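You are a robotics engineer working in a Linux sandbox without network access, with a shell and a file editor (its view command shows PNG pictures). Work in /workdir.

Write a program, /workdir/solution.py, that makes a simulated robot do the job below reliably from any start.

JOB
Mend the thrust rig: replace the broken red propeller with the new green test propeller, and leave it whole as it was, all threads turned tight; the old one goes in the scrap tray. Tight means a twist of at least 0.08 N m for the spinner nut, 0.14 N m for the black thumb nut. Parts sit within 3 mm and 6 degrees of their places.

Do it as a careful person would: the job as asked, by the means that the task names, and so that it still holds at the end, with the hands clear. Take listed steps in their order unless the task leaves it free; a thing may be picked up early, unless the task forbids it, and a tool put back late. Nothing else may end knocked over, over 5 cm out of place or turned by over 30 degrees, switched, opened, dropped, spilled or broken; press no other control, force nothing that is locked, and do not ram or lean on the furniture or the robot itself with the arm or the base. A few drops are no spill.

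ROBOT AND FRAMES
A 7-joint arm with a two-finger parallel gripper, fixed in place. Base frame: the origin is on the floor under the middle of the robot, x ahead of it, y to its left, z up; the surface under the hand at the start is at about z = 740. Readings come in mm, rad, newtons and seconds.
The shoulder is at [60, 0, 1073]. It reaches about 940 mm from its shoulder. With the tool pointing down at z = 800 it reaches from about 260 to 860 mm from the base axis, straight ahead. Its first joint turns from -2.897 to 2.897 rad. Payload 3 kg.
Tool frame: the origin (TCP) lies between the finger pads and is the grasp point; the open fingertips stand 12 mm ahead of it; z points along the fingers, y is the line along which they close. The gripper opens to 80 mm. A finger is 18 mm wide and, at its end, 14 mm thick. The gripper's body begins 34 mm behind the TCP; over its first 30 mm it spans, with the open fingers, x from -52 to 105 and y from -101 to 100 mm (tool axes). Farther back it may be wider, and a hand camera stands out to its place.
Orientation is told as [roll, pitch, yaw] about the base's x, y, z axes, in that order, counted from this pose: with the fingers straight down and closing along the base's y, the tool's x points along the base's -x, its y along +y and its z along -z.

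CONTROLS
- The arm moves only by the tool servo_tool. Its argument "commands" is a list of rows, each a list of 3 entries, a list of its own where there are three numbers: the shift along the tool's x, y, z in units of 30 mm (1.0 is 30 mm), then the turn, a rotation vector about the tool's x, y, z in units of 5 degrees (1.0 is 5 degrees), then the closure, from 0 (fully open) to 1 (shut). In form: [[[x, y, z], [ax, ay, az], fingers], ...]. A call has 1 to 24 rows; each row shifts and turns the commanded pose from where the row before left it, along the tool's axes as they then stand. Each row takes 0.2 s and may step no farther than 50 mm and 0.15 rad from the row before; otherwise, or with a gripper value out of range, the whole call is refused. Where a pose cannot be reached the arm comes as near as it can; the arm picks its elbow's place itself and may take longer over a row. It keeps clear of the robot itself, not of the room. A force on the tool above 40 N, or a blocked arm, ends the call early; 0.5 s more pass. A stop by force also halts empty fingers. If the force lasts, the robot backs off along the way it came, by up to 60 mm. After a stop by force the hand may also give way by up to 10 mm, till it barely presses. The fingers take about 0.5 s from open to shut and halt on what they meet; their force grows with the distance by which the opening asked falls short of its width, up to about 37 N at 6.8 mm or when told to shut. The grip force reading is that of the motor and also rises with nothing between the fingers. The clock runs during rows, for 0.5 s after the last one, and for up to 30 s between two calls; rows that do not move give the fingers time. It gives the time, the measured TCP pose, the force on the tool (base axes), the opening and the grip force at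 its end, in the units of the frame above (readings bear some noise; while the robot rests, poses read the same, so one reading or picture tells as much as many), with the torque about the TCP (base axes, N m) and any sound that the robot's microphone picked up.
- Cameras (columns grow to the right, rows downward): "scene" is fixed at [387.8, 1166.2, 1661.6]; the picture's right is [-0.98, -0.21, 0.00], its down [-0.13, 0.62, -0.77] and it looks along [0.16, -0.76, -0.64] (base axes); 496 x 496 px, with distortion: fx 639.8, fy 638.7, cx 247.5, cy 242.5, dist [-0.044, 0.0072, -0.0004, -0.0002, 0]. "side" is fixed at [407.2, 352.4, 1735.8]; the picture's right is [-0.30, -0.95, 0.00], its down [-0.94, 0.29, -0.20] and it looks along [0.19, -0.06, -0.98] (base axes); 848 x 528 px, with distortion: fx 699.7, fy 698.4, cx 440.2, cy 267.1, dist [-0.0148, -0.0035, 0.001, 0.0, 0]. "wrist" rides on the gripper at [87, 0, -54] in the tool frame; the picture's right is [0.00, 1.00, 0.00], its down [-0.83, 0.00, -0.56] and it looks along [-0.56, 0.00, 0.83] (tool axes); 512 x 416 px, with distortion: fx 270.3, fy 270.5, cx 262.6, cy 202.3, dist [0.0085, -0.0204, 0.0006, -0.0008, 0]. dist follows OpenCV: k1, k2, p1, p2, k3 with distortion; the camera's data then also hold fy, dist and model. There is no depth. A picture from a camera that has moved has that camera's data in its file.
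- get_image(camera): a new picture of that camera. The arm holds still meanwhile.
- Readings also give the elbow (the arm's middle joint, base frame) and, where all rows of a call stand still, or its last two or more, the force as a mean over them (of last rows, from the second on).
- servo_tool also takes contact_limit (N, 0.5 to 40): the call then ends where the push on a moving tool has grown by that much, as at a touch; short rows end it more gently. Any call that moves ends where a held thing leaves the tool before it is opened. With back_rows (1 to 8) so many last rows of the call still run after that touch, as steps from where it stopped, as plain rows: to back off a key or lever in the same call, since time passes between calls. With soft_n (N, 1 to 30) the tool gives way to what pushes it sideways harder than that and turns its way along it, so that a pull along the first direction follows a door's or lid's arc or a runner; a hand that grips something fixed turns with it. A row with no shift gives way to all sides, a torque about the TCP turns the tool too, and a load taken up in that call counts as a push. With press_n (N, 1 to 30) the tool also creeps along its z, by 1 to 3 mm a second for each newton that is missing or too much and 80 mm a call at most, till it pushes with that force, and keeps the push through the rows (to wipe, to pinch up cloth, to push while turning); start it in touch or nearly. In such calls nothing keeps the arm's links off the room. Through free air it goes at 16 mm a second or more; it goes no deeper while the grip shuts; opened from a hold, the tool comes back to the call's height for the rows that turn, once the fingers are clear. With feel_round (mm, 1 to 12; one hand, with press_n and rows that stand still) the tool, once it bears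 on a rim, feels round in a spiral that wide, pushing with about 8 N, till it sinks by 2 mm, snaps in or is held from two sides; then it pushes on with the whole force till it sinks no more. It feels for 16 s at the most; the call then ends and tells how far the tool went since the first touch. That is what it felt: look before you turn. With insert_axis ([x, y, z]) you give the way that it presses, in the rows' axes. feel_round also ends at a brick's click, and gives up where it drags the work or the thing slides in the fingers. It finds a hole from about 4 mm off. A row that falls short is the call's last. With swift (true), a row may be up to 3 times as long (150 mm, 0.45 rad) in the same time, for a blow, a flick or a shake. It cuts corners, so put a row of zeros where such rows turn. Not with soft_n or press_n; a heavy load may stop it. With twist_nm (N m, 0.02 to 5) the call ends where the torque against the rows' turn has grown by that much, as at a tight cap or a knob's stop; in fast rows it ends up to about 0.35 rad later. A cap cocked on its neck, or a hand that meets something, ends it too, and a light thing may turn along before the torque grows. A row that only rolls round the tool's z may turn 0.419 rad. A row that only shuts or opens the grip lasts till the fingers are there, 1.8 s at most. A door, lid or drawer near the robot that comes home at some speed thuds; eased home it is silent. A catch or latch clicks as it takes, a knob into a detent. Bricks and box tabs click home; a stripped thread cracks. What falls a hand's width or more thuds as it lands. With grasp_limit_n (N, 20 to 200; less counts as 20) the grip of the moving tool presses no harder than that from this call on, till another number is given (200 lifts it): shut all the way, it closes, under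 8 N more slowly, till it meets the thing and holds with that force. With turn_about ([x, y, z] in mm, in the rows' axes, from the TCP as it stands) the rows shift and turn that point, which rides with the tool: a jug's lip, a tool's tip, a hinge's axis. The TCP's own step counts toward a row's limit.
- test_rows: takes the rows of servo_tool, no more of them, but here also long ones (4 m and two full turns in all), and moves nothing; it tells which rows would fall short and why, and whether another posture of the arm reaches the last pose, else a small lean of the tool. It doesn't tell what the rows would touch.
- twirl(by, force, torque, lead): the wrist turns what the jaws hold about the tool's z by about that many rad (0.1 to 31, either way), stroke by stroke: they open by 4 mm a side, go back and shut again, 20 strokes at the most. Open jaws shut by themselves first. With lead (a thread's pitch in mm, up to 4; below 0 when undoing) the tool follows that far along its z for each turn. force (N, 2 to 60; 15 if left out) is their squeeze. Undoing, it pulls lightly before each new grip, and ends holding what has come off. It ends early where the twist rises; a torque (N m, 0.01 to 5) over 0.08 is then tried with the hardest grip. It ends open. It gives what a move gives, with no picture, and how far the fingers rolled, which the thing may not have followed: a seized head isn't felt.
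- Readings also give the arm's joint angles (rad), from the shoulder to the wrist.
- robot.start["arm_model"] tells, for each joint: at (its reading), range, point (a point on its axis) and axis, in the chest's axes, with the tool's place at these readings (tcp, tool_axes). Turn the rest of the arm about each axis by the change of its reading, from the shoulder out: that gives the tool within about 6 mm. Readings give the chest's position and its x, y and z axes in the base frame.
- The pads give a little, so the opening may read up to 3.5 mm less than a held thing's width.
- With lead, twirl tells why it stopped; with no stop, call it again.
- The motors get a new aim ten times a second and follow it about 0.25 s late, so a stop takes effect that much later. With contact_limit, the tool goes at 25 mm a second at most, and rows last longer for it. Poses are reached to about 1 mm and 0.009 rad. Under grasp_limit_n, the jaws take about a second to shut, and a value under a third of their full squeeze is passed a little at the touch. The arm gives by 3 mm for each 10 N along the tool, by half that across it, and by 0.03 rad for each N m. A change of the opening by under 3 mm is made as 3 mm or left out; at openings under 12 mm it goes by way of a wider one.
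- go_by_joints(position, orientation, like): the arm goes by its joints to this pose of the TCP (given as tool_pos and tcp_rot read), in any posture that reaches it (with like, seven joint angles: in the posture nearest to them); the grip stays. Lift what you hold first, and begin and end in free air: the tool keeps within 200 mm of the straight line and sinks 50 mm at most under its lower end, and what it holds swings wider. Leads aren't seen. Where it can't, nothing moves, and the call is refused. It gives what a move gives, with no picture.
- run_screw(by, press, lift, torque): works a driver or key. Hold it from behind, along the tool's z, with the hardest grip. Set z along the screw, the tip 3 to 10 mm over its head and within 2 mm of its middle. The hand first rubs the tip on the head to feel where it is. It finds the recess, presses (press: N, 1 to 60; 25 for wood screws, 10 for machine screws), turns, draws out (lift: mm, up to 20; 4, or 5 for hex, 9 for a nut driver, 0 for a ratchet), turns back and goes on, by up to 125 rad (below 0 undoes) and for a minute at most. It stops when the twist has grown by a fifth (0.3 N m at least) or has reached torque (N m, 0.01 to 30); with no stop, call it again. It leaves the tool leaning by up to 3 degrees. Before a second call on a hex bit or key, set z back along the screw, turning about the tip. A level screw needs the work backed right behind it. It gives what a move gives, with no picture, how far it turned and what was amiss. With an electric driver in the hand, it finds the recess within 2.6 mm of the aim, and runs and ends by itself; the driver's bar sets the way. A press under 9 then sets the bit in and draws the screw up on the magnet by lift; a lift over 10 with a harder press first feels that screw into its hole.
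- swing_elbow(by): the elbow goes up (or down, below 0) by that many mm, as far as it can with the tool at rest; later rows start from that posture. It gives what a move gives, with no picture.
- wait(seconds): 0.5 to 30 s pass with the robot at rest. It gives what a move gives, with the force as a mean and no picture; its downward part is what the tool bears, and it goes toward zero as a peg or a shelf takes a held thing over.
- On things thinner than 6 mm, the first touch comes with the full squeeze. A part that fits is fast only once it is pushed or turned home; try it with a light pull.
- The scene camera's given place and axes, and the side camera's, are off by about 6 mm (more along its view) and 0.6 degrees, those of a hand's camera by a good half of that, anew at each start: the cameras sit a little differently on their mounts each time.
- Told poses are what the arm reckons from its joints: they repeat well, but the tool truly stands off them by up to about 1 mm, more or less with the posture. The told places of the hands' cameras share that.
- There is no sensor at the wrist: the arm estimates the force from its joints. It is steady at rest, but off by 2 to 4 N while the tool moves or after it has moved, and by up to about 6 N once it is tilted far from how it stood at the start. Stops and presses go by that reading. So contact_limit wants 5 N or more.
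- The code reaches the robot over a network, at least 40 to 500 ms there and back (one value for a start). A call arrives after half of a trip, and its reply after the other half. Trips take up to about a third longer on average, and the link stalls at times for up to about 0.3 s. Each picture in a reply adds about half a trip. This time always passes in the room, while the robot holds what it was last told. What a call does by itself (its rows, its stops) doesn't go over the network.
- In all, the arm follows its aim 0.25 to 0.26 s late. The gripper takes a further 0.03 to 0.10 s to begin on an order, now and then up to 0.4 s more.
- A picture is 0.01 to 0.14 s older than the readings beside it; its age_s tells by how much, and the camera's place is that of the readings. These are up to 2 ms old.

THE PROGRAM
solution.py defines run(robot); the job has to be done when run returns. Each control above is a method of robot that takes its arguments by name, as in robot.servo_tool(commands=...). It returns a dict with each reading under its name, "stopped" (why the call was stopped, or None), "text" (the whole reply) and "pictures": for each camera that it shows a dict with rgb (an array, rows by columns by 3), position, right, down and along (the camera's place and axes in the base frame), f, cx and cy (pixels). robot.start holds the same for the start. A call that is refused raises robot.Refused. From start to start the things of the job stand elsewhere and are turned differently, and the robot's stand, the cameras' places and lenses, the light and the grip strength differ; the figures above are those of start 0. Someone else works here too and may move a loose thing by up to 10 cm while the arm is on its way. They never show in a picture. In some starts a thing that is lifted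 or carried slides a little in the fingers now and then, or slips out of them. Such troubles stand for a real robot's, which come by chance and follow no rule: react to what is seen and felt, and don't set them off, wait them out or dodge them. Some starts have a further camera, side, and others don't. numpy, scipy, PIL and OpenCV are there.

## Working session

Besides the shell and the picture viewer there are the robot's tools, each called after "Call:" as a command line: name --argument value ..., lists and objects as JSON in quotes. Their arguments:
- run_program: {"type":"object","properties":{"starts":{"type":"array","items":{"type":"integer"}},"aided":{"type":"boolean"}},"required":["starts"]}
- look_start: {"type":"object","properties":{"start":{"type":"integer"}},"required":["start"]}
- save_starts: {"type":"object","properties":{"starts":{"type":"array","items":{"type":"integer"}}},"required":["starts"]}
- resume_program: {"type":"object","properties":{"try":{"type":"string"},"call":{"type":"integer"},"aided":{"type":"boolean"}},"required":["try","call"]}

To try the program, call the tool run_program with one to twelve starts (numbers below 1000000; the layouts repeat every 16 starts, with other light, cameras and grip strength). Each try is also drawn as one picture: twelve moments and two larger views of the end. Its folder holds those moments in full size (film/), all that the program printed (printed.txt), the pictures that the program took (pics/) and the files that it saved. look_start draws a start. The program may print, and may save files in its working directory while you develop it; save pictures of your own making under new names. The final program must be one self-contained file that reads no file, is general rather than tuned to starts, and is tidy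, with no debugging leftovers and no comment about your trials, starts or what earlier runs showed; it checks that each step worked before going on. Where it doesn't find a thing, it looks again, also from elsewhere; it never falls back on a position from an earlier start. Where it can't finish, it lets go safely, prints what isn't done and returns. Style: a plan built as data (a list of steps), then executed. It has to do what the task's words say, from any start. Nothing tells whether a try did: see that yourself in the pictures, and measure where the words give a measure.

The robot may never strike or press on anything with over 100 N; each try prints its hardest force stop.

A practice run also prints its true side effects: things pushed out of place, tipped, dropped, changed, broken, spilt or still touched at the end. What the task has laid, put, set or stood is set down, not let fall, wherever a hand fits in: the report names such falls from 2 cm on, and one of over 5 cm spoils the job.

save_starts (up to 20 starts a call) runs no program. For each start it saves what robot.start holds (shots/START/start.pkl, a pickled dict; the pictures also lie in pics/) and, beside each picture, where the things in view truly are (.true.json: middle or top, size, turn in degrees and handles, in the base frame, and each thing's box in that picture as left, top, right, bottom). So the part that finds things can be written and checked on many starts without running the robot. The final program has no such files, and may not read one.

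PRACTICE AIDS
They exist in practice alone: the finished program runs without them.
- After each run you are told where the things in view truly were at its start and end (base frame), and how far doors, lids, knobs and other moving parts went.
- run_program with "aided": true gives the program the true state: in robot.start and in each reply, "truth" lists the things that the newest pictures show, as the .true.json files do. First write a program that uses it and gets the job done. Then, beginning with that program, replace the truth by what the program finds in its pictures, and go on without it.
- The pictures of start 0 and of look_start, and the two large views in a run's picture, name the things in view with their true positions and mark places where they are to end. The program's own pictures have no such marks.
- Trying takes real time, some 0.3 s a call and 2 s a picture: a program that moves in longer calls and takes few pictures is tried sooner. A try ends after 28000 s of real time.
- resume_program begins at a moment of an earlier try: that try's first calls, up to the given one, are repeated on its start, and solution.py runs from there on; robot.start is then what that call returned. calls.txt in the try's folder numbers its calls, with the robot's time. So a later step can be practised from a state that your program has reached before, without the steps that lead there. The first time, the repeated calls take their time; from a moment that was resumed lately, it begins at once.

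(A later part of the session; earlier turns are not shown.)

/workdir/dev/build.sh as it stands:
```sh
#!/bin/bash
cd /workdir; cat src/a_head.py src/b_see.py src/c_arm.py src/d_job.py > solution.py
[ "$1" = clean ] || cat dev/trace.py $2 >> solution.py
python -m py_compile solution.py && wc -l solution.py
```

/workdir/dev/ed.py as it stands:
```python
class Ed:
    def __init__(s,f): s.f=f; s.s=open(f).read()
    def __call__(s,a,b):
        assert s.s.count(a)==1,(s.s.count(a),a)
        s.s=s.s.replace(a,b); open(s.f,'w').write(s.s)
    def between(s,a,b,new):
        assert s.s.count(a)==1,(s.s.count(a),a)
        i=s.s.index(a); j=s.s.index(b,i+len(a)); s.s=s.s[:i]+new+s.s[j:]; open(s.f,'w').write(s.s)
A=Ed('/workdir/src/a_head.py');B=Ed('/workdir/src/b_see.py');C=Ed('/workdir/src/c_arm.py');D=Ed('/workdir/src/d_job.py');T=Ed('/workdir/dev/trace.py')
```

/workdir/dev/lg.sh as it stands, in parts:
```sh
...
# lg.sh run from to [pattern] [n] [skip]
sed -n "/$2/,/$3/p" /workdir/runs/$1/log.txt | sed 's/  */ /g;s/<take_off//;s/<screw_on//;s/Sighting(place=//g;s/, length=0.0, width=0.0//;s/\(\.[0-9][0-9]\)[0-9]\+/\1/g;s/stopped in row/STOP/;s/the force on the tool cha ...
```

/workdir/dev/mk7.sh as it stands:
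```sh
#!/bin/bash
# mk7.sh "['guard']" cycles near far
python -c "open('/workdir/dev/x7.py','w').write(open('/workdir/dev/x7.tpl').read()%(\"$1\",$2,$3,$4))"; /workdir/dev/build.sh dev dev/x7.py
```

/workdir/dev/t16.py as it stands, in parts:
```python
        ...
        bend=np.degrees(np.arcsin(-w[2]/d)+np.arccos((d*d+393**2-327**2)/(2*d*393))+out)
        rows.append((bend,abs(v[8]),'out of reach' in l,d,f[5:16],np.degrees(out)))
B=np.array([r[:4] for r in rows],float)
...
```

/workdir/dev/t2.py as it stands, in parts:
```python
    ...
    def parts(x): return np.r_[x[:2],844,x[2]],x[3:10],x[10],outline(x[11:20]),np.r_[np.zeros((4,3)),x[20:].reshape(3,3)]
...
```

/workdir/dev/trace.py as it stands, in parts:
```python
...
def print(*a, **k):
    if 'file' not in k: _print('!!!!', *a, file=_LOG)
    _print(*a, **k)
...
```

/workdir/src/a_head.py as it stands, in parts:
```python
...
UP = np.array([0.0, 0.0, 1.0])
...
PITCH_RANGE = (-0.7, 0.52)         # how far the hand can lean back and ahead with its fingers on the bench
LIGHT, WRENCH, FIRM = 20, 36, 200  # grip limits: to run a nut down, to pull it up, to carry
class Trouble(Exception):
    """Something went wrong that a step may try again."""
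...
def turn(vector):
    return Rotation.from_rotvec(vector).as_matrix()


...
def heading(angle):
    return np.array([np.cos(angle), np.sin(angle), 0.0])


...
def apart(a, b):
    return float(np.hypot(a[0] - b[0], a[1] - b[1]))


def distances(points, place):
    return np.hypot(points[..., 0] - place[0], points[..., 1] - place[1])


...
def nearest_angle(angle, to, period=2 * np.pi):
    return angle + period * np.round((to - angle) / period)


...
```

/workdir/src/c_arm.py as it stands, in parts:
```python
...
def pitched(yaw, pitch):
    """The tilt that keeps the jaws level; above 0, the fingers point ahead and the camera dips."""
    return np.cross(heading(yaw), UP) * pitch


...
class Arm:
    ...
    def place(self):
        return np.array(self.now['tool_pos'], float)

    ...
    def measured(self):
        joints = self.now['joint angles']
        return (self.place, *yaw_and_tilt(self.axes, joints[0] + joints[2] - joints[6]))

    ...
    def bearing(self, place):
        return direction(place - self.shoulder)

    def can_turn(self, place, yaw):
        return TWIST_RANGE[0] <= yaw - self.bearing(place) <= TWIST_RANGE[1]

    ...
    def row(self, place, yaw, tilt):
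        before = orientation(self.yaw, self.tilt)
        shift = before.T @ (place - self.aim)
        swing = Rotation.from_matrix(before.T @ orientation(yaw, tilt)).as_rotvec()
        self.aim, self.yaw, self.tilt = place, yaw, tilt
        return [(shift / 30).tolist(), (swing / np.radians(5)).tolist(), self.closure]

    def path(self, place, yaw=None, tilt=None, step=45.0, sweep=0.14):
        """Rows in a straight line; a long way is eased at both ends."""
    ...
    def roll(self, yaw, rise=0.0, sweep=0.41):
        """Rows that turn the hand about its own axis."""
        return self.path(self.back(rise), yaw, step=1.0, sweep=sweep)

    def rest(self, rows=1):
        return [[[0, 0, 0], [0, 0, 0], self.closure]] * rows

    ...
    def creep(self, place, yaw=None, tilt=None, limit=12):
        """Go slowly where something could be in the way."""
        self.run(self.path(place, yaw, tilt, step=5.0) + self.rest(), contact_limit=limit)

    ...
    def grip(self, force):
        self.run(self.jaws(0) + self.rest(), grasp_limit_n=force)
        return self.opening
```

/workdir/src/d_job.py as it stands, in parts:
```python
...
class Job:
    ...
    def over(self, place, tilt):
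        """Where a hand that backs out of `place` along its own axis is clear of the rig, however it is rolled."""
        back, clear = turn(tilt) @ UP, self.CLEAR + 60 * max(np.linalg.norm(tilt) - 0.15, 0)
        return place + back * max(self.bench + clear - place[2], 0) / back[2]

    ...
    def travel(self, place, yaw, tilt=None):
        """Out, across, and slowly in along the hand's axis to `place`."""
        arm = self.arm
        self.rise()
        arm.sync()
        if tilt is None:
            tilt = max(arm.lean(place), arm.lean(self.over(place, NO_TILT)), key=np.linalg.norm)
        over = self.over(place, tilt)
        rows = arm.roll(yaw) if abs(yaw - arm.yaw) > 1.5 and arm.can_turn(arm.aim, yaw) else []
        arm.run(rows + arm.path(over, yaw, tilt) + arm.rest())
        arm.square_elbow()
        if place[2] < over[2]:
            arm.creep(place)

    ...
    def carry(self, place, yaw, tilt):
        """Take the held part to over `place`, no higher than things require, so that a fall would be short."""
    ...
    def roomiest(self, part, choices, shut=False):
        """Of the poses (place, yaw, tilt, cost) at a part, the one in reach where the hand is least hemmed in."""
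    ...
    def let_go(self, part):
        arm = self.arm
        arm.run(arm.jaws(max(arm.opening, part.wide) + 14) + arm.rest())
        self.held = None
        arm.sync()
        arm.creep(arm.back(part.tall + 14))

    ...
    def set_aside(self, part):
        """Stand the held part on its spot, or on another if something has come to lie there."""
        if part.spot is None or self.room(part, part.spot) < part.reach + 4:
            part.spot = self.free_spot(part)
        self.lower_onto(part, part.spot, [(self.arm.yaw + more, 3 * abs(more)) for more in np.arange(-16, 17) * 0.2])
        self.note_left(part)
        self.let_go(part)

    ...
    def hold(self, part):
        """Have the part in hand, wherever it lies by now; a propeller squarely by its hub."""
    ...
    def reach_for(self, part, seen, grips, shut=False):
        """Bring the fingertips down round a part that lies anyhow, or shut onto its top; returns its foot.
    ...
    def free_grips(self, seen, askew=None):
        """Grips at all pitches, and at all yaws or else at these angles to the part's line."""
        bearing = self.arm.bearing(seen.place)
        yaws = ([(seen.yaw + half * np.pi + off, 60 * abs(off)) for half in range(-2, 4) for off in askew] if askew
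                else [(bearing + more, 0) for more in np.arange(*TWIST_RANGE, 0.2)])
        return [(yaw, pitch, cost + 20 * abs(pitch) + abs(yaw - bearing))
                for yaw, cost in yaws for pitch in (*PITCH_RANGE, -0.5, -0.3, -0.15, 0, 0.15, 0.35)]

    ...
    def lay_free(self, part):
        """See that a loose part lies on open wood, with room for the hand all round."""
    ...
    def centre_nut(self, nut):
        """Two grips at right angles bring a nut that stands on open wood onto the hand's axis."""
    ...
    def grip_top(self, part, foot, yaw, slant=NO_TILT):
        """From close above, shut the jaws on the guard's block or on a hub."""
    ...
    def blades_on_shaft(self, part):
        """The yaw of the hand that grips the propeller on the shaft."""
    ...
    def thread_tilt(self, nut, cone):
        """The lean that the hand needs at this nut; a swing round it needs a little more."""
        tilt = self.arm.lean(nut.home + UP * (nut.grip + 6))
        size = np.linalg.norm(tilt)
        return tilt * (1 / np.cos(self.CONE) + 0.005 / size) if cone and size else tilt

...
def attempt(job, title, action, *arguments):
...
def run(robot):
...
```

```bash
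cd /workdir && cp keep/src_030/d_job.py src/d_job.py && python - <<'E'
exec(open('dev/ed.py').read())
C('''        self.span = np.linalg.norm(joints[3] - joints[1]) + np.linalg.norm(joints[5] - joints[3]) - 3
''','''        self.upper, self.fore = np.linalg.norm(joints[3] - joints[1]), np.linalg.norm(joints[5] - joints[3])
''')
C.between('''    def reaches(self, place, tilt):''','''    def row(self''','''    def wrist(self, place, tilt):
        """The wrist's place from the shoulder, and how much farther the arm could stretch."""
        wrist = place + turn(tilt) @ (207 * UP - 88 * heading(self.bearing(place))) - self.shoulder
        return wrist, self.upper + self.fore - 3 - np.linalg.norm(wrist)

    def reaches(self, place, tilt):
        """Whether the pose is neither too far for the arm, nor folds its elbow or bends its wrist back too much."""
        wrist, slack = self.wrist(place, tilt)
        span = np.linalg.norm(wrist)
        if slack < 0 or span < 235:
            return False
        forearm_dip = (np.arccos((span ** 2 + self.fore ** 2 - self.upper ** 2) / (2 * span * self.fore))
                       - np.arcsin(wrist[2] / span))
        return forearm_dip + np.dot(tilt, pitched(self.bearing(place), 1)) < WRIST_BEND

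    def lean(self, place):
        """The least outward tilt of the hand that brings `place` within reach."""
        for angle in np.radians(np.arange(0, 25, 0.25)):
            tilt = pitched(self.bearing(place), angle)
            if self.wrist(place, tilt)[1] >= 0:
                break
        return tilt

''')
C('''STROKE = ''','''WRIST_BEND = 1.84                  # the forearm's dip and the hand's outward tilt together
STROKE = ''')
D('''        if place[2] < over[2]:
            arm.creep(place)
''','''        if place[2] < over[2]:
            if np.linalg.norm(arm.place - over) + 100 * np.linalg.norm(arm.measured()[2] - tilt) > 12:
                raise Trouble('the arm does not get over its goal')
            arm.creep(place)
''')
D('''                   and arm.reaches(place, tilt) and arm.reaches(self.over(place, tilt), tilt)
                   and apart(self.over(place, tilt), arm.shoulder) > 210]''','''                   and arm.reaches(place, tilt) and arm.reaches(self.over(place, tilt), tilt)]''')
D('''        pose, yaw, tilt = self.roomiest(part, choices)
        self.carry(pose, yaw, tilt)
''','''        try:
            pose, yaw, tilt = self.roomiest(part, choices)
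        except Trouble:
            self.shun(place, 20)
            raise
        self.carry(pose, yaw, tilt)
''')
D('''            self.bare &= distances(self.grid, place) > 20
''','''            self.shun(place, 20)
''')
D('''                self.bare &= distances(self.grid, foot) > 50
''','''                self.shun(foot, 50)
''')
D('''        self.bare &= (behind < 0) & (distances(self.grid, green.place) > 50)
''','''        self.bare &= behind < 0
        self.shun(green.place, 50)
''')
D('''    def room(self, part, place):''','''    def shun(self, place, radius):
        self.bare &= distances(self.grid, place) > radius

    def room(self, part, place):''')
D('''        grips = grips or self.free_grips(seen, part.colour and (0, -0.35, 0.35, -0.7, 0.7))
        foot = self.reach_for(part, seen, grips)
        if not 1.5 < self.arm.grip(LIGHT if part.colour else FIRM) < part.wide + 10:
''','''        """Pick up a part as it lies; blades that stand over a fallen spinner are first turned aside."""
        for blades in self.propellers:
            if blades.on_rig and part is self.spinner and apart(seen.place, blades.home) < blades.reach:
                self.set_blades(blades, self.rig.yaw)
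        grips = grips or self.free_grips(seen, part.colour and (0, -0.35, 0.35, -0.7, 0.7))
        foot = self.reach_for(part, seen, grips)
        if not 1.5 < self.arm.grip(LIGHT) < part.wide + 10:
''')
D('''        self.guard = self.parts['guard']
''','''        self.guard, self.spinner = self.parts['guard'], self.parts['spinner nut']
        self.propellers = [part for part in self.parts.values() if part.colour]
''')
D('''                  tight=0.08, **nut),''','''                  door=(-150, 60, 0), tight=0.08, **nut),''')
D.between('''        for _ in range(3):
            yaw = self.blades_on_shaft(part)
            off = nearest_angle(self.blade_yaw''','''    def mount_guard''','''        self.set_blades(part, self.blade_yaw)

''')
D('''    def pick_propeller(self, part):''','''    def set_blades(self, part, line):
        """Turn a propeller that sits loose on the shaft till its blades lie along `line`."""
        arm = self.arm
        for _ in range(4):
            yaw = self.blades_on_shaft(part)
            off = nearest_angle(line - yaw, 0, np.pi)
            if abs(off) < 0.04:
                return
            self.grip_top(part, part.home, yaw)
            arm.run(arm.roll(arm.yaw + off, sweep=0.05) + arm.rest())
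            self.let_go(part)
        raise Trouble(f'the blades of the {part.name} do not stay in line')

    def pick_propeller(self, part):''')
D('''        cone = self.thread_tilt(nut, cone=False).any()
        self.centre_nut(nut)
''','''        cone = self.thread_tilt(nut, cone=False).any()
        if nut is self.spinner and nut.fell:
            self.lay_free(nut)
            self.set_blades(self.parts['green propeller'], self.blade_yaw)
        self.centre_nut(nut)
''')
D('''        arm, part = self.arm, self.parts[name]
        if not part.on_rig:
            self.hold(part)
            yaw, clear''','''        arm, part = self.arm, self.parts[name]
        if not part.on_rig:
            self.hold(part)
            yaw, clear''')
E
grep -n "span" src/*.py | head; cat dev/x7.tpl | sed -n 10,40p
```

```text
src/a_head.py:95:        spans = (-long - rounding, long + rounding), (-wide - rounding, wide + rounding), (bottom, top)
src/a_head.py:96:        ticks = [np.linspace(low, high, int((high - low) / 5) + 2) for low, high in spans]
src/c_arm.py:108:        span = np.linalg.norm(wrist)
src/c_arm.py:109:        if slack < 0 or span < 235:
src/c_arm.py:111:        forearm_dip = (np.arccos((span ** 2 + self.fore ** 2 - self.upper ** 2) / (2 * span * self.fore))
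src/c_arm.py:112:                       - np.arcsin(wrist[2] / span))
    return [((spin(-job.away) @ (np.array(t['centre']) - job.level(job.rig.place, 0))).round().astype(int).tolist(), round(t['yaw'] - np.degrees(job.away)), t.get('tilt')) for t in T if key in t['name'] and 'centre' in t and t['centre'][2] < 835]
def _drop_cycles(job):
    arm = job.arm; part = job.parts[_S['kind']]; rng = _S['rng']
    for n in range(CYCLES):
        attempt(job, 'take', Job.centre_nut if part.tight else Job.hold, part)
        d = rng.uniform(NEAR, FAR); way = np.array(part.door, float); way *= d / np.linalg.norm(way)
        yaw = nearest_angle(job.rig.yaw if part is job.guard else job.blade_yaw if part.colour else job.away, arm.bearing(part.home) + 0.8, np.pi)
        if not part.tight and d > 60: yaw += rng.uniform(-0.5, 0.5) * (d - 60) / 100
        try:
            job.carry(job.door(part), yaw, NO_TILT); job.carry(part.home + spin(job.away) @ way, yaw, NO_TILT)
        except Trouble as t: print('carry', t); job.recover(); continue
        arm.send(arm.jaws(arm.opening + 5) + arm.rest(2)); arm.send(arm.jaws(0) + arm.rest(2))
        at = (spin(-job.away) @ (arm.place - job.level(job.rig.place, 0))).round()
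        job.note_left(part, fell=True); job.recover()
        for v in job.overviews(): lay = _true(job, part)
        t0 = arm.now['t']; _log('DROPAT', n, part.name, at, lay); _print('DROP', n, part.name, at, lay)
        attempt(job, "recover %%d" %% n, Job.take_off, part.name)
        if part.tight: attempt(job, 'stand %%d' %% n, lambda j, p: (j.centre_nut(p), j.set_aside(p)), part)
        _print('  ok %%d s' %% (arm.now['t'] - t0), _true(job, part)[:1])
_S = {}
_run7 = run
def run(robot):
    pic = robot.start['pictures']['scene']
    _S['rng'] = rng = np.random.default_rng(int(abs(np.sum(pic['position']) * 1000 + pic['f'] * 77)) %% 1000003 + 5)
    _S['kind'] = kind = KINDS[rng.integers(len(KINDS))]
    last = {'guard': 7, 'spinner nut': 10, 'near thumb nut': 5, 'far thumb nut': 6, 'red propeller': 10, 'green propeller': 11}[kind]
    PLAN[last:] = [('drops', _drop_cycles)]
    _run7(robot)
```

```bash
cd /workdir && sed -e "s/abs(v\[8\])/abs(v[9])/; s/q3 med/q5 med/" dev/t16.py > dev/t17.py && cat >> dev/t17.py <<'E'
for lo in range(70,135,5):
    s=(B[:,0]>=lo)&(B[:,0]<lo+5)
    if s.any(): print(lo, 'flipped', (B[s,1]>1.8).sum(), 'of', s.sum())
E
python dev/t17.py | tail -13; sed -n '/^ 326 /,/^ 340 /p' runs/030_start24/log.txt | sed 's/  */ /g;s/ Tz [-0-9.]*//;s/ F \[[^]]*\]//;s/ g [0-9.]*//' | cut -c1-150
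```

```text
130 8 q5 med 2.8 max 2.8 oor 0 d 302-327
70 flipped 0 of 160
75 flipped 0 of 134
80 flipped 5 of 65
85 flipped 0 of 50
90 flipped 7 of 66
95 flipped 20 of 44
100 flipped 18 of 46
105 flipped 4 of 18
110 flipped 22 of 29
115 flipped 29 of 29
120 flipped 23 of 23
130 flipped 8 of 8
 326 688.0 creep<let_go<set_aside conta=12 [291.3 359. 774.6] y3.92 [ 28.1 -28.7] op 33.9 q0.7,0.4,0.3,-2.7 
 327 688.0 v066 look<set_aside<take_off wrist [('black thu', [305, 373, 746], 20, 0)]
#### stand 1 t=688
 328 694.4 creep<rise<travel conta=12 [235.8 305.1 866.7] y3.92 [ 28.1 -28.6] op 33.9 q0.7,-0.1,0.4,-2.6 
 329 699.4 creep<rise<travel conta=12 [192. 262.9 939. ] y3.92 [ 28.1 -28.7] op 33.9 q0.6,-0.6,0.4,-2.5 
 330 701.9 travel<look_at<confirm [193.5 264.1 939.9] y1.15 [ 27.7 -28.4] op 33.9 q0.7,-0.6,0.3,-2.2 out of reach, approached as far as the arm can: r
 331 701.9 v067 look<look_at<confirm wrist 
 = find_nuts [Sighting(place=([303.81, 370.93, 748.8 ]), yaw=0.9481756934413044, score=(1.0), length=(27.837785712221013), width=(17.048009982575124))
 332 704.5 feel_top<centre_nut [193.1 263.9 939.7] y1.15 [ 27.7 -28.4] op 0.0 q0.7,-0.6,0.3,-2.2 
 333 706.9 travel<feel_top<centre_nut [256.6 324.3 920. ] y1.06 [ 12.3 -12.3] op 0.0 q-0.7,-0.5,1.4,-2.1 out of reach, approached as far as the arm ca
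 334 708.1 square_elbow<travel<feel_top [255.6 321.7 924.8] y1.06 [ 12.8 -12.7] op 0.0 q-0.6,-0.5,1.4,-2.1 out of reach, approached as far as the arm 
 335 712.0 square_elbow<travel<feel_top [255.2 321.3 924.9] y1.06 [ 12.9 -12.8] op 0.0 q1.1,-0.3,-0.2,-0.5 
 336 714.5 square_elbow<travel<feel_top [303.5 371.6 905.5] y0.99 [-0.2 -0. ] op 0.0 q1.4,-0.0,-0.4,-0.0 
 337 720.3 creep<travel<feel_top conta=12 [303.9 370.5 787.8] y0.99 [-0.2 -0. ] op 0.0 q1.2,0.3,-0.2,0.3 
 338 721.9 creep<travel<feel_top conta=12 [303.5 371.1 778.5] y0.99 [-0.1 -0.1] op 0.0 q1.2,0.4,-0.2,0.3 
 339 727.1 touch<feel_top<centre_nut conta=5 [303.9 371.2 764.2] y0.99 [-0.1 -0.1] op 0.0 q1.2,0.4,-0.2,0.3 stopped in row 21: the force on the tool c
 340 728.5 touch<feel_top<centre_nut [303.9 371.3 764.2] y0.99 [-0.1 -0.1] op 0.0 q1.2,0.4,-0.2,0.3 
```

```bash
cd /workdir && python - <<'E'
exec(open('dev/ed.py').read())
D('''        over = self.over(place, tilt)
        rows = arm.roll(yaw) if abs(yaw - arm.yaw) > 1.5 and arm.can_turn(arm.aim, yaw) else []
''','''        over, rows = self.over(place, tilt), []
        if abs(yaw - arm.yaw) > 1.5 and arm.can_turn(arm.aim, yaw):
            rows = arm.path(arm.aim, tilt=arm.lean(arm.aim)) + arm.roll(yaw)
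''')
D("(*PITCH_RANGE, -0.5, -0.3, -0.15, 0, 0.15, 0.35)","(*PITCH_RANGE, -0.6, -0.45, -0.3, -0.15, 0, 0.15, 0.35)")
s=open('dev/x7.tpl').read()
s=s.replace('''        attempt(job, "recover %%d" %% n, Job.take_off, part.name)
        if part.tight: attempt(job, 'stand %%d' %% n, lambda j, p: (j.centre_nut(p), j.set_aside(p)), part)
''','''        attempt(job, "recover %%d" %% n, Job.take_off, part.name)
        if part.tight: attempt(job, 'stand %%d' %% n, lambda j, p: (j.centre_nut(p), j.set_aside(p)), part)
        if part is job.spinner: attempt(job, 'blades', Job.set_blades, job.parts['red propeller'], job.blade_yaw)
''')
open('dev/x7.tpl','w').write(s)
E
dev/mk7.sh "['spinner nut']" 6 12 110
```

```text
1936 solution.py
```

Call:
run_program --starts '[16,17,18,19,20,21,22,23,24,25,27,28]' --aided true

```text
start 16: the program ran to its end; ended at 1753 s after 1029 calls; force stops 0; side effects: none; picture: runs/032_start16/film.png
truly, at the start (base frame, mm): green test propeller middle [540.0, 96.0, 762.0], turned -78.0 degrees; propeller guard middle [625.0, 412.0, 850.0], turned -90.0 degrees; spinner nut middle [625.0, 412.0, 826.0], turned -90.0 degrees; black thumb nut middle [625.0, 330.0, 850.0], turned -90.0 degrees; black thumb nut middle [625.0, 494.0, 850.0], turned -90.0 degrees; broken red propeller middle [634.0, 418.0, 811.0], turned -145.0 degrees; scrap tray top [686.0, 221.0, 744.0], turned 92.0 degrees
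truly, at the end (base frame, mm): green test propeller middle [540.0, 96.0, 762.0], turned -78.0 degrees; propeller guard middle [414.0, 240.0, 751.0], turned -90.0 degrees; spinner nut middle [361.0, 393.0, 750.0], turned 144.0 degrees; black thumb nut middle [469.0, 561.0, 746.0], turned -176.0 degrees; black thumb nut middle [397.0, 500.0, 746.0], turned -180.0 degrees; broken red propeller middle [634.0, 419.0, 811.0], turned -144.0 degrees; scrap tray top [686.0, 221.0, 744.0], turned 92.0 degrees; scrap tray middle [686.0, 221.0, 755.0], turned 92.0 degrees; timer battery middle [550.0, 640.0, 751.0], turned -82.0 degrees; timer cover middle [698.0, 642.0, 758.0], turned 0.0 degrees; thrust rig leaflet middle [899.0, 291.0, 873.0], turned -97.0 degrees; propeller peg middle [540.0, 96.0, 753.0], turned -78.0 degrees
DROP 0 spinner nut [-41.  17. 103.] [([-40, 18, 18], 170, 0)]
  ok 154 s [([-265, -20, 10], 166, 0)]
DROP 1 spinner nut [-94.  37.  66.] [([-94, 38, 10], 161, 0)]
recover 1: stopped in row 14: the held thing left the tool; the commanded pose is now the measured one
  ok 149 s [([-264, -19, 10], 171, 0)]
DROP 2 spinner nut [-97.  39.  67.] [([-97, 39, 10], 157, 0)]
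  ok 103 s [([-264, -19, 10], 172, 0)]
DROP 3 spinner nut [-30.  11. 109.] [([-31, 12, 18], 159, 0)]
  ok 162 s [([-264, -20, 10], 175, 0)]
DROP 4 spinner nut [-74.  30.  65.] [([-120, 32, 8], 79, 90)]
  ok 229 s [([-264, -20, 10], 146, 0)]
DROP 5 spinner nut [-81.  33.  66.] [([-81, 33, 10], 143, 0)]
  ok 108 s [([-264, -19, 10], 144, 0)]
The rig is mended.

start 17: the program ran to its end; ended at 1579 s after 885 calls; force stops 0; side effects: none; picture: runs/032_start17/film.png
truly, at the start (base frame, mm): green test propeller middle [681.0, 66.0, 762.0], turned -111.0 degrees; propeller guard middle [675.0, 412.0, 850.0], turned -90.0 degrees; spinner nut middle [675.0, 412.0, 826.0], turned -90.0 degrees; black thumb nut middle [675.0, 330.0, 850.0], turned -90.0 degrees; black thumb nut middle [675.0, 494.0, 850.0], turned -90.0 degrees; broken red propeller middle [684.0, 418.0, 811.0], turned -145.0 degrees; scrap tray top [579.0, 241.0, 744.0], turned -177.0 degrees; propeller peg middle [681.0, 66.0, 753.0], turned -111.0 degrees; scrap tray middle [579.0, 241.0, 755.0], turned -177.0 degrees
truly, at the end (base frame, mm): green test propeller middle [681.0, 66.0, 762.0], turned -111.0 degrees; propeller guard middle [464.0, 583.0, 751.0], turned -90.0 degrees; spinner nut middle [670.0, 446.0, 755.0], turned 55.0 degrees; black thumb nut middle [444.0, 327.0, 746.0], turned -178.0 degrees; black thumb nut middle [407.0, 416.0, 746.0], turned -179.0 degrees; broken red propeller middle [676.0, 423.0, 811.0], turned -90.0 degrees; scrap tray top [579.0, 241.0, 744.0], turned -177.0 degrees; scrap tray middle [579.0, 241.0, 755.0], turned -177.0 degrees; thrust rig leaflet middle [913.0, 318.0, 873.0], turned -79.0 degrees; timer battery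 middle [600.0, 640.0, 751.0], turned -82.0 degrees; timer cover middle [748.0, 642.0, 758.0], turned 0.0 degrees; propeller peg middle [681.0, 66.0, 753.0], turned -111.0 degrees
DROP 0 spinner nut [-51.  20.  75.] [([-50, 21, 17], 139, 0)]
recover 0: stopped in row 15: the held thing left the tool; the commanded pose is now the measured one
recover 0: stopped in row 9: the held thing left the tool; the commanded pose is now the measured one
  ok 231 s [([-243, -178, 9], 145, 0)]
DROP 1 spinner nut [-73.  28.  64.] [([-94, 30, 6], 78, 121)]
  ok 555 s [([-245, -178, 9], -177, 0)]
DROP 2 spinner nut [-41.  17. 103.] [([-5, 34, 14], 55, 121)]
recover 2: there is no room for the hand at the spinner nut
recover 2: there is no room for the hand at the spinner nut
recover 2: there is no room for the hand at the spinner nut
recover 2: there is no room for the hand at the spinner nut
recover 2: there is no room for the hand at the spinner nut
recover 2: there is no room for the hand at the spinner nut
recover 2: there is no room for the hand at the spinner nut
recover 2: there is no room for the hand at the spinner nut
Stopped at "drops": GiveUp('8 tries failed').
Not done: drops.

start 18: the program ran to its end; ended at 3145 s after 1496 calls; force stops 0; side effects: none; picture: runs/032_start18/film.png
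truly, at the start (base frame, mm): green test propeller middle [630.0, 231.0, 762.0], turned -81.0 degrees; propeller guard middle [725.0, 412.0, 850.0], turned -90.0 degrees; spinner nut middle [725.0, 412.0, 826.0], turned -90.0 degrees; black thumb nut middle [725.0, 330.0, 850.0], turned -90.0 degrees; black thumb nut middle [725.0, 494.0, 850.0], turned -90.0 degrees; broken red propeller middle [734.0, 418.0, 811.0], turned -145.0 degrees; scrap tray top [790.0, 90.0, 744.0], turned -90.0 degrees
truly, at the end (base frame, mm): green test propeller middle [630.0, 231.0, 762.0], turned -81.0 degrees; propeller guard middle [501.0, 579.0, 751.0], turned -90.0 degrees; spinner nut middle [497.0, 217.0, 750.0], turned 32.0 degrees; black thumb nut middle [525.0, 305.0, 746.0], turned -178.0 degrees; black thumb nut middle [462.0, 388.0, 746.0], turned -58.0 degrees; broken red propeller middle [735.0, 418.0, 811.0], turned -144.0 degrees; scrap tray top [790.0, 90.0, 744.0], turned -90.0 degrees; propeller peg middle [630.0, 231.0, 753.0], turned -81.0 degrees; timer battery middle [650.0, 640.0, 751.0], turned -82.0 degrees; timer cover middle [798.0, 642.0, 758.0], turned 0.0 degrees; thrust rig leaflet middle [991.0, 320.0, 873.0], turned -83.0 degrees; scrap tray middle [790.0, 90.0, 755.0], turned -90.0 degrees
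take off the far thumb nut: stopped in row 24: the held thing left the tool; the commanded pose is now the measured one
take off the guard: stopped in row 24: the held thing left the tool; the commanded pose is now the measured one
take off the guard: stopped in row 15: the held thing left the tool; the commanded pose is now the measured one
DROP 0 spinner nut [-49.  19.  74.] [([-50, 19, 17], 110, 0)]
  ok 193 s [([-229, -196, 9], 108, 0)]
DROP 1 spinner nut [-79.  32.  65.] [([-103, 20, 7], 102, 90)]
stand 1: the jaws did not get the spinner nut
stand 1: stopped in row 19: the held thing left the tool; the commanded pose is now the measured one
  ok 770 s [([-228, -196, 9], -31, 0)]
DROP 2 spinner nut [-75.  30.  66.] [([-132, 13, 7], -165, 90)]
  ok 403 s [([-228, -197, 9], 49, 0)]
DROP 3 spinner nut [-17.   7. 109.] [([-113, 175, 7], 6, 90)]
recover 3: stopped in row 15: the held thing left the tool; the commanded pose is now the measured one
  ok 312 s [([-228, -196, 9], 112, 0)]
DROP 4 spinner nut [-92.  37.  66.] [([-92, 36, 9], 72, 0)]
  ok 124 s [([-228, -196, 9], 72, 0)]
DROP 5 spinner nut [-47.  18.  74.] [([-47, 18, 17], 31, 0)]
  ok 190 s [([-228, -195, 9], 32, 0)]
The rig is mended.

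start 19: the program ran to its end; ended at 2203 s after 1201 calls; force stops 0; side effects: none; picture: runs/032_start19/film.png
truly, at the start (base frame, mm): green test propeller middle [508.0, 259.0, 762.0], turned -116.0 degrees; propeller guard middle [675.0, 462.0, 850.0], turned -90.0 degrees; spinner nut middle [675.0, 462.0, 826.0], turned -90.0 degrees; black thumb nut middle [675.0, 380.0, 850.0], turned -90.0 degrees; black thumb nut middle [675.0, 544.0, 850.0], turned -90.0 degrees; broken red propeller middle [684.0, 468.0, 811.0], turned -145.0 degrees; scrap tray top [740.0, 140.0, 744.0], turned -90.0 degrees
truly, at the end (base frame, mm): green test propeller middle [508.0, 259.0, 762.0], turned -116.0 degrees; propeller guard middle [436.0, 622.0, 751.0], turned -90.0 degrees; spinner nut middle [608.0, 170.0, 750.0], turned -70.0 degrees; black thumb nut middle [449.0, 373.0, 746.0], turned -178.0 degrees; black thumb nut middle [407.0, 462.0, 746.0], turned -71.0 degrees; broken red propeller middle [685.0, 468.0, 811.0], turned -144.0 degrees; scrap tray top [740.0, 140.0, 744.0], turned -90.0 degrees; propeller peg middle [508.0, 259.0, 753.0], turned -116.0 degrees; timer battery middle [600.0, 690.0, 751.0], turned -82.0 degrees; timer cover middle [748.0, 692.0, 758.0], turned 0.0 degrees; thrust rig leaflet middle [963.0, 384.0, 873.0], turned -85.0 degrees; scrap tray middle [740.0, 140.0, 755.0], turned -90.0 degrees
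DROP 0 spinner nut [-81.  32.  66.] [([-82, 5, 6], -115, 121)]
  ok 264 s [([-66, -293, 9], 99, 0)]
DROP 1 spinner nut [-97.  38.  64.] [([-98, 38, 9], 25, 0)]
  ok 108 s [([-66, -290, 9], 24, 0)]
DROP 2 spinner nut [-57.  22.  71.] [([-58, 22, 17], -55, 0)]
recover 2: the spinner nut slipped from the fingers
  ok 335 s [([-68, -293, 9], -51, 0)]
DROP 3 spinner nut [-24.   8. 109.] [([-155, 39, 7], -103, 90)]
  ok 253 s [([-67, -293, 9], 87, 0)]
DROP 4 spinner nut [-37.  15. 104.] [([-38, 15, 17], 10, 0)]
  ok 163 s [([-67, -293, 9], 0, 0)]
DROP 5 spinner nut [-38.  15. 104.] [([-39, 15, 17], -68, 0)]
  ok 188 s [([-67, -292, 9], -70, 0)]
The rig is mended.

start 20: the program ran to its end; ended at 1444 s after 640 calls; force stops 0; side effects: none; picture: runs/032_start20/film.png
truly, at the start (base frame, mm): green test propeller middle [528.0, 253.0, 762.0], turned -72.0 degrees; propeller guard middle [675.0, 462.0, 850.0], turned -90.0 degrees; spinner nut middle [675.0, 462.0, 826.0], turned -90.0 degrees; black thumb nut middle [675.0, 380.0, 850.0], turned -90.0 degrees; black thumb nut middle [675.0, 544.0, 850.0], turned -90.0 degrees; broken red propeller middle [684.0, 468.0, 811.0], turned -145.0 degrees; scrap tray top [740.0, 140.0, 744.0], turned -90.0 degrees; propeller peg middle [528.0, 253.0, 753.0], turned -72.0 degrees
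truly, at the end (base frame, mm): green test propeller middle [528.0, 253.0, 762.0], turned -72.0 degrees; propeller guard middle [436.0, 622.0, 751.0], turned -90.0 degrees; spinner nut middle [653.0, 472.0, 758.0], turned 121.0 degrees; black thumb nut middle [463.0, 362.0, 746.0], turned -177.0 degrees; black thumb nut middle [412.0, 438.0, 746.0], turned -81.0 degrees; broken red propeller middle [676.0, 473.0, 811.0], turned -91.0 degrees; scrap tray top [740.0, 140.0, 744.0], turned -90.0 degrees; timer battery middle [600.0, 690.0, 751.0], turned -82.0 degrees; propeller peg middle [528.0, 253.0, 753.0], turned -72.0 degrees; timer cover middle [748.0, 692.0, 758.0], turned 0.0 degrees; thrust rig leaflet middle [939.0, 319.0, 873.0], turned -90.0 degrees; scrap tray middle [740.0, 140.0, 755.0], turned -90.0 degrees
DROP 0 spinner nut [-82.  32.  66.] [([-93, 41, 7], 71, 90)]
  ok 287 s [([-272, -172, 9], 122, 0)]
DROP 1 spinner nut [-19.   8. 110.] [([-22, 10, 17], 121, 0)]
recover 1: the jaws did not get the spinner nut
recover 1: the jaws did not get the spinner nut
recover 1: the jaws did not get the spinner nut
recover 1: the jaws did not get the spinner nut
recover 1: the jaws did not get the spinner nut
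recover 1: the jaws did not get the spinner nut
recover 1: the jaws did not get the spinner nut
recover 1: the jaws did not get the spinner nut
Stopped at "drops": GiveUp('8 tries failed').
Not done: drops.

start 21: the program ran to its end; ended at 1982 s after 955 calls; force stops 0; side effects: none; picture: runs/032_start21/film.png
truly, at the start (base frame, mm): green test propeller middle [651.0, 120.0, 762.0], turned -92.0 degrees; propeller guard middle [725.0, 412.0, 850.0], turned -90.0 degrees; spinner nut middle [725.0, 412.0, 826.0], turned -90.0 degrees; black thumb nut middle [725.0, 330.0, 850.0], turned -90.0 degrees; black thumb nut middle [725.0, 494.0, 850.0], turned -90.0 degrees; broken red propeller middle [734.0, 418.0, 811.0], turned -145.0 degrees; scrap tray top [790.0, 90.0, 744.0], turned -90.0 degrees
truly, at the end (base frame, mm): green test propeller middle [651.0, 120.0, 762.0], turned -92.0 degrees; propeller guard middle [501.0, 244.0, 751.0], turned -90.0 degrees; spinner nut middle [438.0, 391.0, 750.0], turned 148.0 degrees; black thumb nut middle [550.0, 536.0, 746.0], turned -178.0 degrees; black thumb nut middle [477.0, 477.0, 746.0], turned -71.0 degrees; broken red propeller middle [734.0, 418.0, 811.0], turned -144.0 degrees; timer battery middle [650.0, 640.0, 751.0], turned -82.0 degrees; timer cover middle [798.0, 642.0, 758.0], turned 0.0 degrees; propeller peg middle [651.0, 120.0, 753.0], turned -92.0 degrees; thrust rig leaflet middle [993.0, 225.0, 873.0], turned -81.0 degrees; scrap tray middle [790.0, 90.0, 755.0], turned -90.0 degrees
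DROP 0 spinner nut [-97.  38.  66.] [([-97, 38, 9], 170, 0)]
  ok 133 s [([-287, -21, 9], 167, 0)]
DROP 1 spinner nut [-99.  40.  66.] [([-98, 40, 9], 162, 0)]
  ok 123 s [([-287, -21, 9], 163, 0)]
DROP 2 spinner nut [-93.  37.  66.] [([-92, 37, 9], 160, 0)]
  ok 131 s [([-288, -21, 9], 173, 0)]
DROP 3 spinner nut [-27.  11. 110.] [([-27, 11, 17], 169, 0)]
  ok 211 s [([-286, -25, 9], 169, 0)]
DROP 4 spinner nut [-88.  35.  65.] [([-88, 35, 9], 151, 0)]
  ok 135 s [([-288, -21, 9], 151, 0)]
DROP 5 spinner nut [-37.  14. 104.] [([-37, 14, 17], 149, 0)]
  ok 203 s [([-287, -22, 9], 148, 0)]
The rig is mended.

start 22: the program ran to its end; ended at 1263 s after 589 calls; force stops 0; side effects: none; picture: runs/032_start22/film.png
truly, at the start (base frame, mm): green test propeller middle [660.0, 73.0, 762.0], turned -91.0 degrees; propeller guard middle [725.0, 412.0, 850.0], turned -90.0 degrees; spinner nut middle [725.0, 412.0, 826.0], turned -90.0 degrees; black thumb nut middle [725.0, 330.0, 850.0], turned -90.0 degrees; black thumb nut middle [725.0, 494.0, 850.0], turned -90.0 degrees; broken red propeller middle [734.0, 418.0, 811.0], turned -145.0 degrees; scrap tray top [790.0, 90.0, 744.0], turned -90.0 degrees
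truly, at the end (base frame, mm): green test propeller middle [660.0, 73.0, 762.0], turned -91.0 degrees; propeller guard middle [551.0, 232.0, 751.0], turned -90.0 degrees; spinner nut middle [704.0, 412.0, 755.0], turned -61.0 degrees; black thumb nut middle [549.0, 537.0, 746.0], turned -178.0 degrees; black thumb nut middle [478.0, 476.0, 746.0], turned -68.0 degrees; broken red propeller middle [726.0, 423.0, 811.0], turned -91.0 degrees; scrap tray top [790.0, 90.0, 744.0], turned -90.0 degrees; timer battery middle [650.0, 640.0, 751.0], turned -82.0 degrees; timer cover middle [798.0, 642.0, 758.0], turned 0.0 degrees; propeller peg middle [660.0, 73.0, 753.0], turned -91.0 degrees; scrap tray middle [790.0, 90.0, 755.0], turned -90.0 degrees
DROP 0 spinner nut [-41.  17. 104.] [([-42, 17, 16], 168, 0)]
  ok 176 s [([-258, -40, 8], 169, 0)]
DROP 1 spinner nut [-37.  15. 104.] [([-22, 0, 13], -61, 123)]
recover 1: the jaws did not get the spinner nut
recover 1: the jaws did not get the spinner nut
recover 1: the jaws did not get the spinner nut
recover 1: the jaws did not get the spinner nut
recover 1: the jaws did not get the spinner nut
recover 1: the jaws did not get the spinner nut
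recover 1: the jaws did not get the spinner nut
recover 1: the jaws did not get the spinner nut
Stopped at "drops": GiveUp('8 tries failed').
Not done: drops.

start 23: the program ran to its end; ended at 1756 s after 1026 calls; force stops 0; side effects: none; picture: runs/032_start23/film.png
truly, at the start (base frame, mm): green test propeller middle [595.0, 191.0, 762.0], turned -122.0 degrees; propeller guard middle [675.0, 462.0, 850.0], turned -90.0 degrees; spinner nut middle [675.0, 462.0, 826.0], turned -90.0 degrees; black thumb nut middle [675.0, 380.0, 850.0], turned -90.0 degrees; black thumb nut middle [675.0, 544.0, 850.0], turned -90.0 degrees; broken red propeller middle [684.0, 468.0, 811.0], turned -145.0 degrees; scrap tray top [729.0, 216.0, 744.0], turned -102.0 degrees
truly, at the end (base frame, mm): green test propeller middle [595.0, 191.0, 762.0], turned -122.0 degrees; propeller guard middle [433.0, 624.0, 751.0], turned -90.0 degrees; spinner nut middle [408.0, 461.0, 750.0], turned 52.0 degrees; black thumb nut middle [527.0, 306.0, 746.0], turned -178.0 degrees; black thumb nut middle [456.0, 365.0, 746.0], turned -90.0 degrees; broken red propeller middle [685.0, 468.0, 811.0], turned -144.0 degrees; scrap tray top [729.0, 216.0, 744.0], turned -102.0 degrees; scrap tray middle [729.0, 216.0, 755.0], turned -102.0 degrees; timer battery middle [600.0, 690.0, 751.0], turned -82.0 degrees; timer cover middle [748.0, 692.0, 758.0], turned 0.0 degrees; propeller peg middle [595.0, 191.0, 753.0], turned -122.0 degrees; thrust rig leaflet middle [960.0, 309.0, 873.0], turned -94.0 degrees
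take off the far thumb nut: stopped in row 9: the held thing left the tool; the commanded pose is now the measured one
DROP 0 spinner nut [-57.  22.  71.] [([-58, 23, 18], 176, 0)]
  ok 159 s [([-269, 1, 10], 175, 0)]
DROP 1 spinner nut [-82.  31.  65.] [([-82, 32, 10], 174, 0)]
  ok 104 s [([-269, 2, 10], 174, 0)]
DROP 2 spinner nut [-61.  23.  66.] [([-61, 24, 18], 174, 0)]
recover 2: stopped in row 9: the held thing left the tool; the commanded pose is now the measured one
  ok 144 s [([-268, 0, 10], -167, 0)]
DROP 3 spinner nut [-88.  35.  67.] [([-89, 36, 10], -168, 0)]
  ok 105 s [([-269, 0, 10], -159, 0)]
DROP 4 spinner nut [-86.  35.  65.] [([-86, 35, 10], -159, 0)]
  ok 107 s [([-269, 0, 10], -168, 0)]
DROP 5 spinner nut [-16.   8. 110.] [([-191, 100, 7], -109, 123)]
recover 5: the jaws did not get the spinner nut
  ok 279 s [([-268, 0, 10], 52, 0)]
The rig is mended.

start 24: the program ran to its end; ended at 2080 s after 985 calls; force stops 0; side effects: none; picture: runs/032_start24/film.png
truly, at the start (base frame, mm): green test propeller middle [593.0, 330.0, 762.0], turned -79.0 degrees; propeller guard middle [433.0, 592.0, 850.0], turned -45.0 degrees; spinner nut middle [433.0, 592.0, 826.0], turned -45.0 degrees; black thumb nut middle [491.0, 534.0, 850.0], turned -45.0 degrees; black thumb nut middle [375.0, 650.0, 850.0], turned -45.0 degrees; broken red propeller middle [435.0, 603.0, 811.0], turned -100.0 degrees; scrap tray top [707.0, 410.0, 744.0], turned -45.0 degrees
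truly, at the end (base frame, mm): green test propeller middle [593.0, 330.0, 762.0], turned -79.0 degrees; propeller guard middle [161.0, 563.0, 751.0], turned -45.0 degrees; spinner nut middle [225.0, 420.0, 750.0], turned -25.0 degrees; black thumb nut middle [397.0, 380.0, 746.0], turned -133.0 degrees; black thumb nut middle [304.0, 373.0, 746.0], turned -139.0 degrees; broken red propeller middle [435.0, 603.0, 811.0], turned -99.0 degrees; scrap tray top [707.0, 410.0, 744.0], turned -45.0 degrees; timer battery middle [219.0, 700.0, 751.0], turned -37.0 degrees; timer cover middle [322.0, 806.0, 758.0], turned 45.0 degrees; propeller peg middle [593.0, 330.0, 753.0], turned -79.0 degrees; thrust rig leaflet middle [717.0, 733.0, 873.0], turned -46.0 degrees; scrap tray middle [707.0, 410.0, 755.0], turned -45.0 degrees
DROP 0 spinner nut [-60.  24.  66.] [([-60, 23, 17], -174, 0)]
  ok 220 s [([-268, 25, 9], -173, 0)]
DROP 1 spinner nut [-49.  20.  75.] [([-50, 20, 17], -171, 0)]
  ok 194 s [([-268, 26, 9], -164, 0)]
DROP 2 spinner nut [-56.  23.  72.] [([-81, 96, 9], -79, 0)]
  ok 134 s [([-269, 26, 9], -64, 0)]
DROP 3 spinner nut [-67.  27.  66.] [([-67, 25, 17], -58, 0)]
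  ok 161 s [([-267, 27, 9], -58, 0)]
DROP 4 spinner nut [-49.  20.  75.] [([-48, 20, 17], -70, 0)]
  ok 201 s [([-269, 28, 9], -83, 0)]
DROP 5 spinner nut [-13.   6. 109.] [([-169, 74, 9], -68, 0)]
  ok 141 s [([-269, 26, 9], -70, 0)]
The rig is mended.

start 25: the program ran to its end; ended at 2473 s after 1313 calls; force stops 1, the hardest at 40 N; side effects: none; picture: runs/032_start25/film.png
truly, at the start (base frame, mm): green test propeller middle [499.0, 103.0, 762.0], turned -96.0 degrees; propeller guard middle [625.0, 362.0, 850.0], turned -90.0 degrees; spinner nut middle [625.0, 362.0, 826.0], turned -90.0 degrees; black thumb nut middle [625.0, 280.0, 850.0], turned -90.0 degrees; black thumb nut middle [625.0, 444.0, 850.0], turned -90.0 degrees; broken red propeller middle [634.0, 368.0, 811.0], turned -145.0 degrees; scrap tray top [690.0, 40.0, 744.0], turned -90.0 degrees; timer battery middle [550.0, 590.0, 751.0], turned -82.0 degrees
truly, at the end (base frame, mm): green test propeller middle [499.0, 103.0, 762.0], turned -96.0 degrees; propeller guard middle [413.0, 534.0, 751.0], turned -90.0 degrees; spinner nut middle [348.0, 386.0, 750.0], turned 64.0 degrees; black thumb nut middle [450.0, 239.0, 746.0], turned -178.0 degrees; black thumb nut middle [378.0, 294.0, 746.0], turned -180.0 degrees; broken red propeller middle [634.0, 369.0, 811.0], turned -145.0 degrees; scrap tray top [690.0, 40.0, 744.0], turned -90.0 degrees; timer battery middle [550.0, 590.0, 751.0], turned -82.0 degrees; timer cover middle [698.0, 592.0, 758.0], turned 0.0 degrees; thrust rig leaflet middle [907.0, 288.0, 873.0], turned -95.0 degrees; propeller peg middle [499.0, 103.0, 753.0], turned -96.0 degrees; scrap tray middle [690.0, 40.0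, 755.0], turned -90.0 degrees
DROP 0 spinner nut [-28.  12. 109.] [([-59, 12, 15], -160, 90)]
  ok 304 s [([-277, 25, 9], -39, 0)]
DROP 1 spinner nut [-101.   40.   34.] [([-100, 39, 9], -33, 0)]
  ok 111 s [([-276, 24, 9], -32, 0)]
DROP 2 spinner nut [-46.  19.  76.] [([-44, 18, 17], -25, 0)]
  ok 167 s [([-276, 25, 9], -27, 0)]
DROP 3 spinner nut [-36.  16. 104.] [([-37, 16, 17], -22, 0)]
recover 3: stopped in row 13: the held thing left the tool; the commanded pose is now the measured one
stand 3: the jaws did not get the spinner nut
  ok 597 s [([-275, 24, 9], 129, 0)]
DROP 4 spinner nut [-39.  16. 104.] [([-39, 16, 17], 110, 0)]
  ok 175 s [([-277, 25, 9], 107, 0)]
DROP 5 spinner nut [-31.  14. 109.] [([-32, 14, 17], 100, 0)]
recover 5: stopped in row 13: the held thing left the tool; the commanded pose is now the measured one
  ok 212 s [([-277, 24, 9], 64, 0)]
The rig is mended.

start 27: the program ran to its end; ended at 2124 s after 1020 calls; force stops 0; side effects: none; picture: runs/032_start27/film.png
truly, at the start (base frame, mm): green test propeller middle [522.0, 187.0, 762.0], turned -116.0 degrees; propeller guard middle [625.0, 412.0, 850.0], turned -90.0 degrees; spinner nut middle [625.0, 412.0, 826.0], turned -90.0 degrees; black thumb nut middle [625.0, 330.0, 850.0], turned -90.0 degrees; black thumb nut middle [625.0, 494.0, 850.0], turned -90.0 degrees; broken red propeller middle [634.0, 418.0, 811.0], turned -145.0 degrees; scrap tray top [690.0, 90.0, 744.0], turned -90.0 degrees; propeller peg middle [522.0, 187.0, 753.0], turned -116.0 degrees
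truly, at the end (base frame, mm): green test propeller middle [522.0, 187.0, 762.0], turned -116.0 degrees; propeller guard middle [413.0, 584.0, 751.0], turned -90.0 degrees; spinner nut middle [611.0, 343.0, 758.0], turned 82.0 degrees; black thumb nut middle [441.0, 300.0, 746.0], turned 75.0 degrees; black thumb nut middle [368.0, 363.0, 746.0], turned -179.0 degrees; broken red propeller middle [634.0, 419.0, 811.0], turned -143.0 degrees; scrap tray top [690.0, 90.0, 744.0], turned -90.0 degrees; timer battery middle [550.0, 640.0, 751.0], turned -82.0 degrees; propeller peg middle [522.0, 187.0, 753.0], turned -116.0 degrees; timer cover middle [698.0, 642.0, 758.0], turned 0.0 degrees; thrust rig leaflet middle [885.0, 306.0, 873.0], turned -86.0 degrees; scrap tray middle [690.0, 90.0, 755.0], turned -90.0 degrees
take off the near thumb nut: stopped in row 7: the held thing left the tool; the commanded pose is now the measured one
take off the near thumb nut: stopped in row 24: the held thing left the tool; the commanded pose is now the measured one
take off the near thumb nut: the near thumb nut slipped from the fingers
DROP 0 spinner nut [-49.  19.  75.] [([-49, 20, 17], -179, 0)]
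  ok 196 s [([-297, 36, 9], -180, 0)]
DROP 1 spinner nut [-82.  33.  66.] [([-93, 30, 6], 69, 121)]
  ok 268 s [([-297, 36, 9], 47, 0)]
DROP 2 spinner nut [-60.  24.  66.] [([-60, 24, 17], 55, 0)]
  ok 209 s [([-296, 37, 9], 54, 0)]
DROP 3 spinner nut [-55.  22.  72.] [([-55, 22, 17], 62, 0)]
  ok 196 s [([-296, 36, 9], 64, 0)]
DROP 4 spinner nut [-30.  12. 111.] [([-14, -69, 17], 82, 0)]
recover 4: there is no room for the hand at the spinner nut
recover 4: there is no room for the hand at the spinner nut
recover 4: stopped in row 17: the force on the tool changed by as much as was asked; the commanded pose now lies on the row's line, as far along as the tool got
recover 4: stopped in row 17: the force on the tool changed by as much as was asked; the commanded pose now lies on the row's line, as far along as the tool got
recover 4: there is no room for the hand at the spinner nut
recover 4: stopped in row 17: the force on the tool changed by as much as was asked; the commanded pose now lies on the row's line, as far along as the tool got
recover 4: there is no room for the hand at the spinner nut
recover 4: there is no room for the hand at the spinner nut
Stopped at "drops": GiveUp('8 tries failed').
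Not done: drops.

start 28: the program ran to its end; ended at 1116 s after 602 calls; force stops 1, the hardest at 40 N; side effects: none; picture: runs/032_start28/film.png
truly, at the start (base frame, mm): green test propeller middle [573.0, 35.0, 762.0], turned -60.0 degrees; propeller guard middle [675.0, 362.0, 850.0], turned -90.0 degrees; spinner nut middle [675.0, 362.0, 826.0], turned -90.0 degrees; black thumb nut middle [675.0, 280.0, 850.0], turned -90.0 degrees; black thumb nut middle [675.0, 444.0, 850.0], turned -90.0 degrees; broken red propeller middle [684.0, 368.0, 811.0], turned -145.0 degrees; scrap tray top [740.0, 40.0, 744.0], turned -90.0 degrees; timer battery middle [600.0, 590.0, 751.0], turned -82.0 degrees
truly, at the end (base frame, mm): green test propeller middle [573.0, 35.0, 762.0], turned -60.0 degrees; propeller guard middle [461.0, 533.0, 751.0], turned -90.0 degrees; spinner nut middle [654.0, 357.0, 758.0], turned 117.0 degrees; black thumb nut middle [607.0, 158.0, 746.0], turned 180.0 degrees; black thumb nut middle [528.0, 205.0, 746.0], turned 180.0 degrees; broken red propeller middle [675.0, 374.0, 811.0], turned -91.0 degrees; scrap tray top [740.0, 40.0, 744.0], turned -90.0 degrees; timer battery middle [600.0, 590.0, 751.0], turned -82.0 degrees; propeller peg middle [573.0, 35.0, 753.0], turned -60.0 degrees; timer cover middle [748.0, 592.0, 758.0], turned 0.0 degrees; scrap tray middle [740.0, 40.0, 755.0], turned -90.0 degrees
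DROP 0 spinner nut [-29.  10. 109.] [([-29, 10, 17], 158, 0)]
  ok 154 s [([-220, -92, 9], 158, 0)]
DROP 1 spinner nut [-38.  15. 104.] [([-36, -2, 17], 140, 0)]
recover 1: stopped in row 1: the force on the tool passed its limit at 40 N (the readings are from after the stop); the commanded pose is now the measured one
recover 1: the jaws did not get the spinner nut
recover 1: the jaws did not get the spinner nut
recover 1: the jaws did not get the spinner nut
recover 1: the jaws did not get the spinner nut
recover 1: the jaws did not get the spinner nut
recover 1: the jaws did not get the spinner nut
recover 1: the jaws did not get the spinner nut
Stopped at "drops": GiveUp('8 tries failed').
Not done: drops.
```

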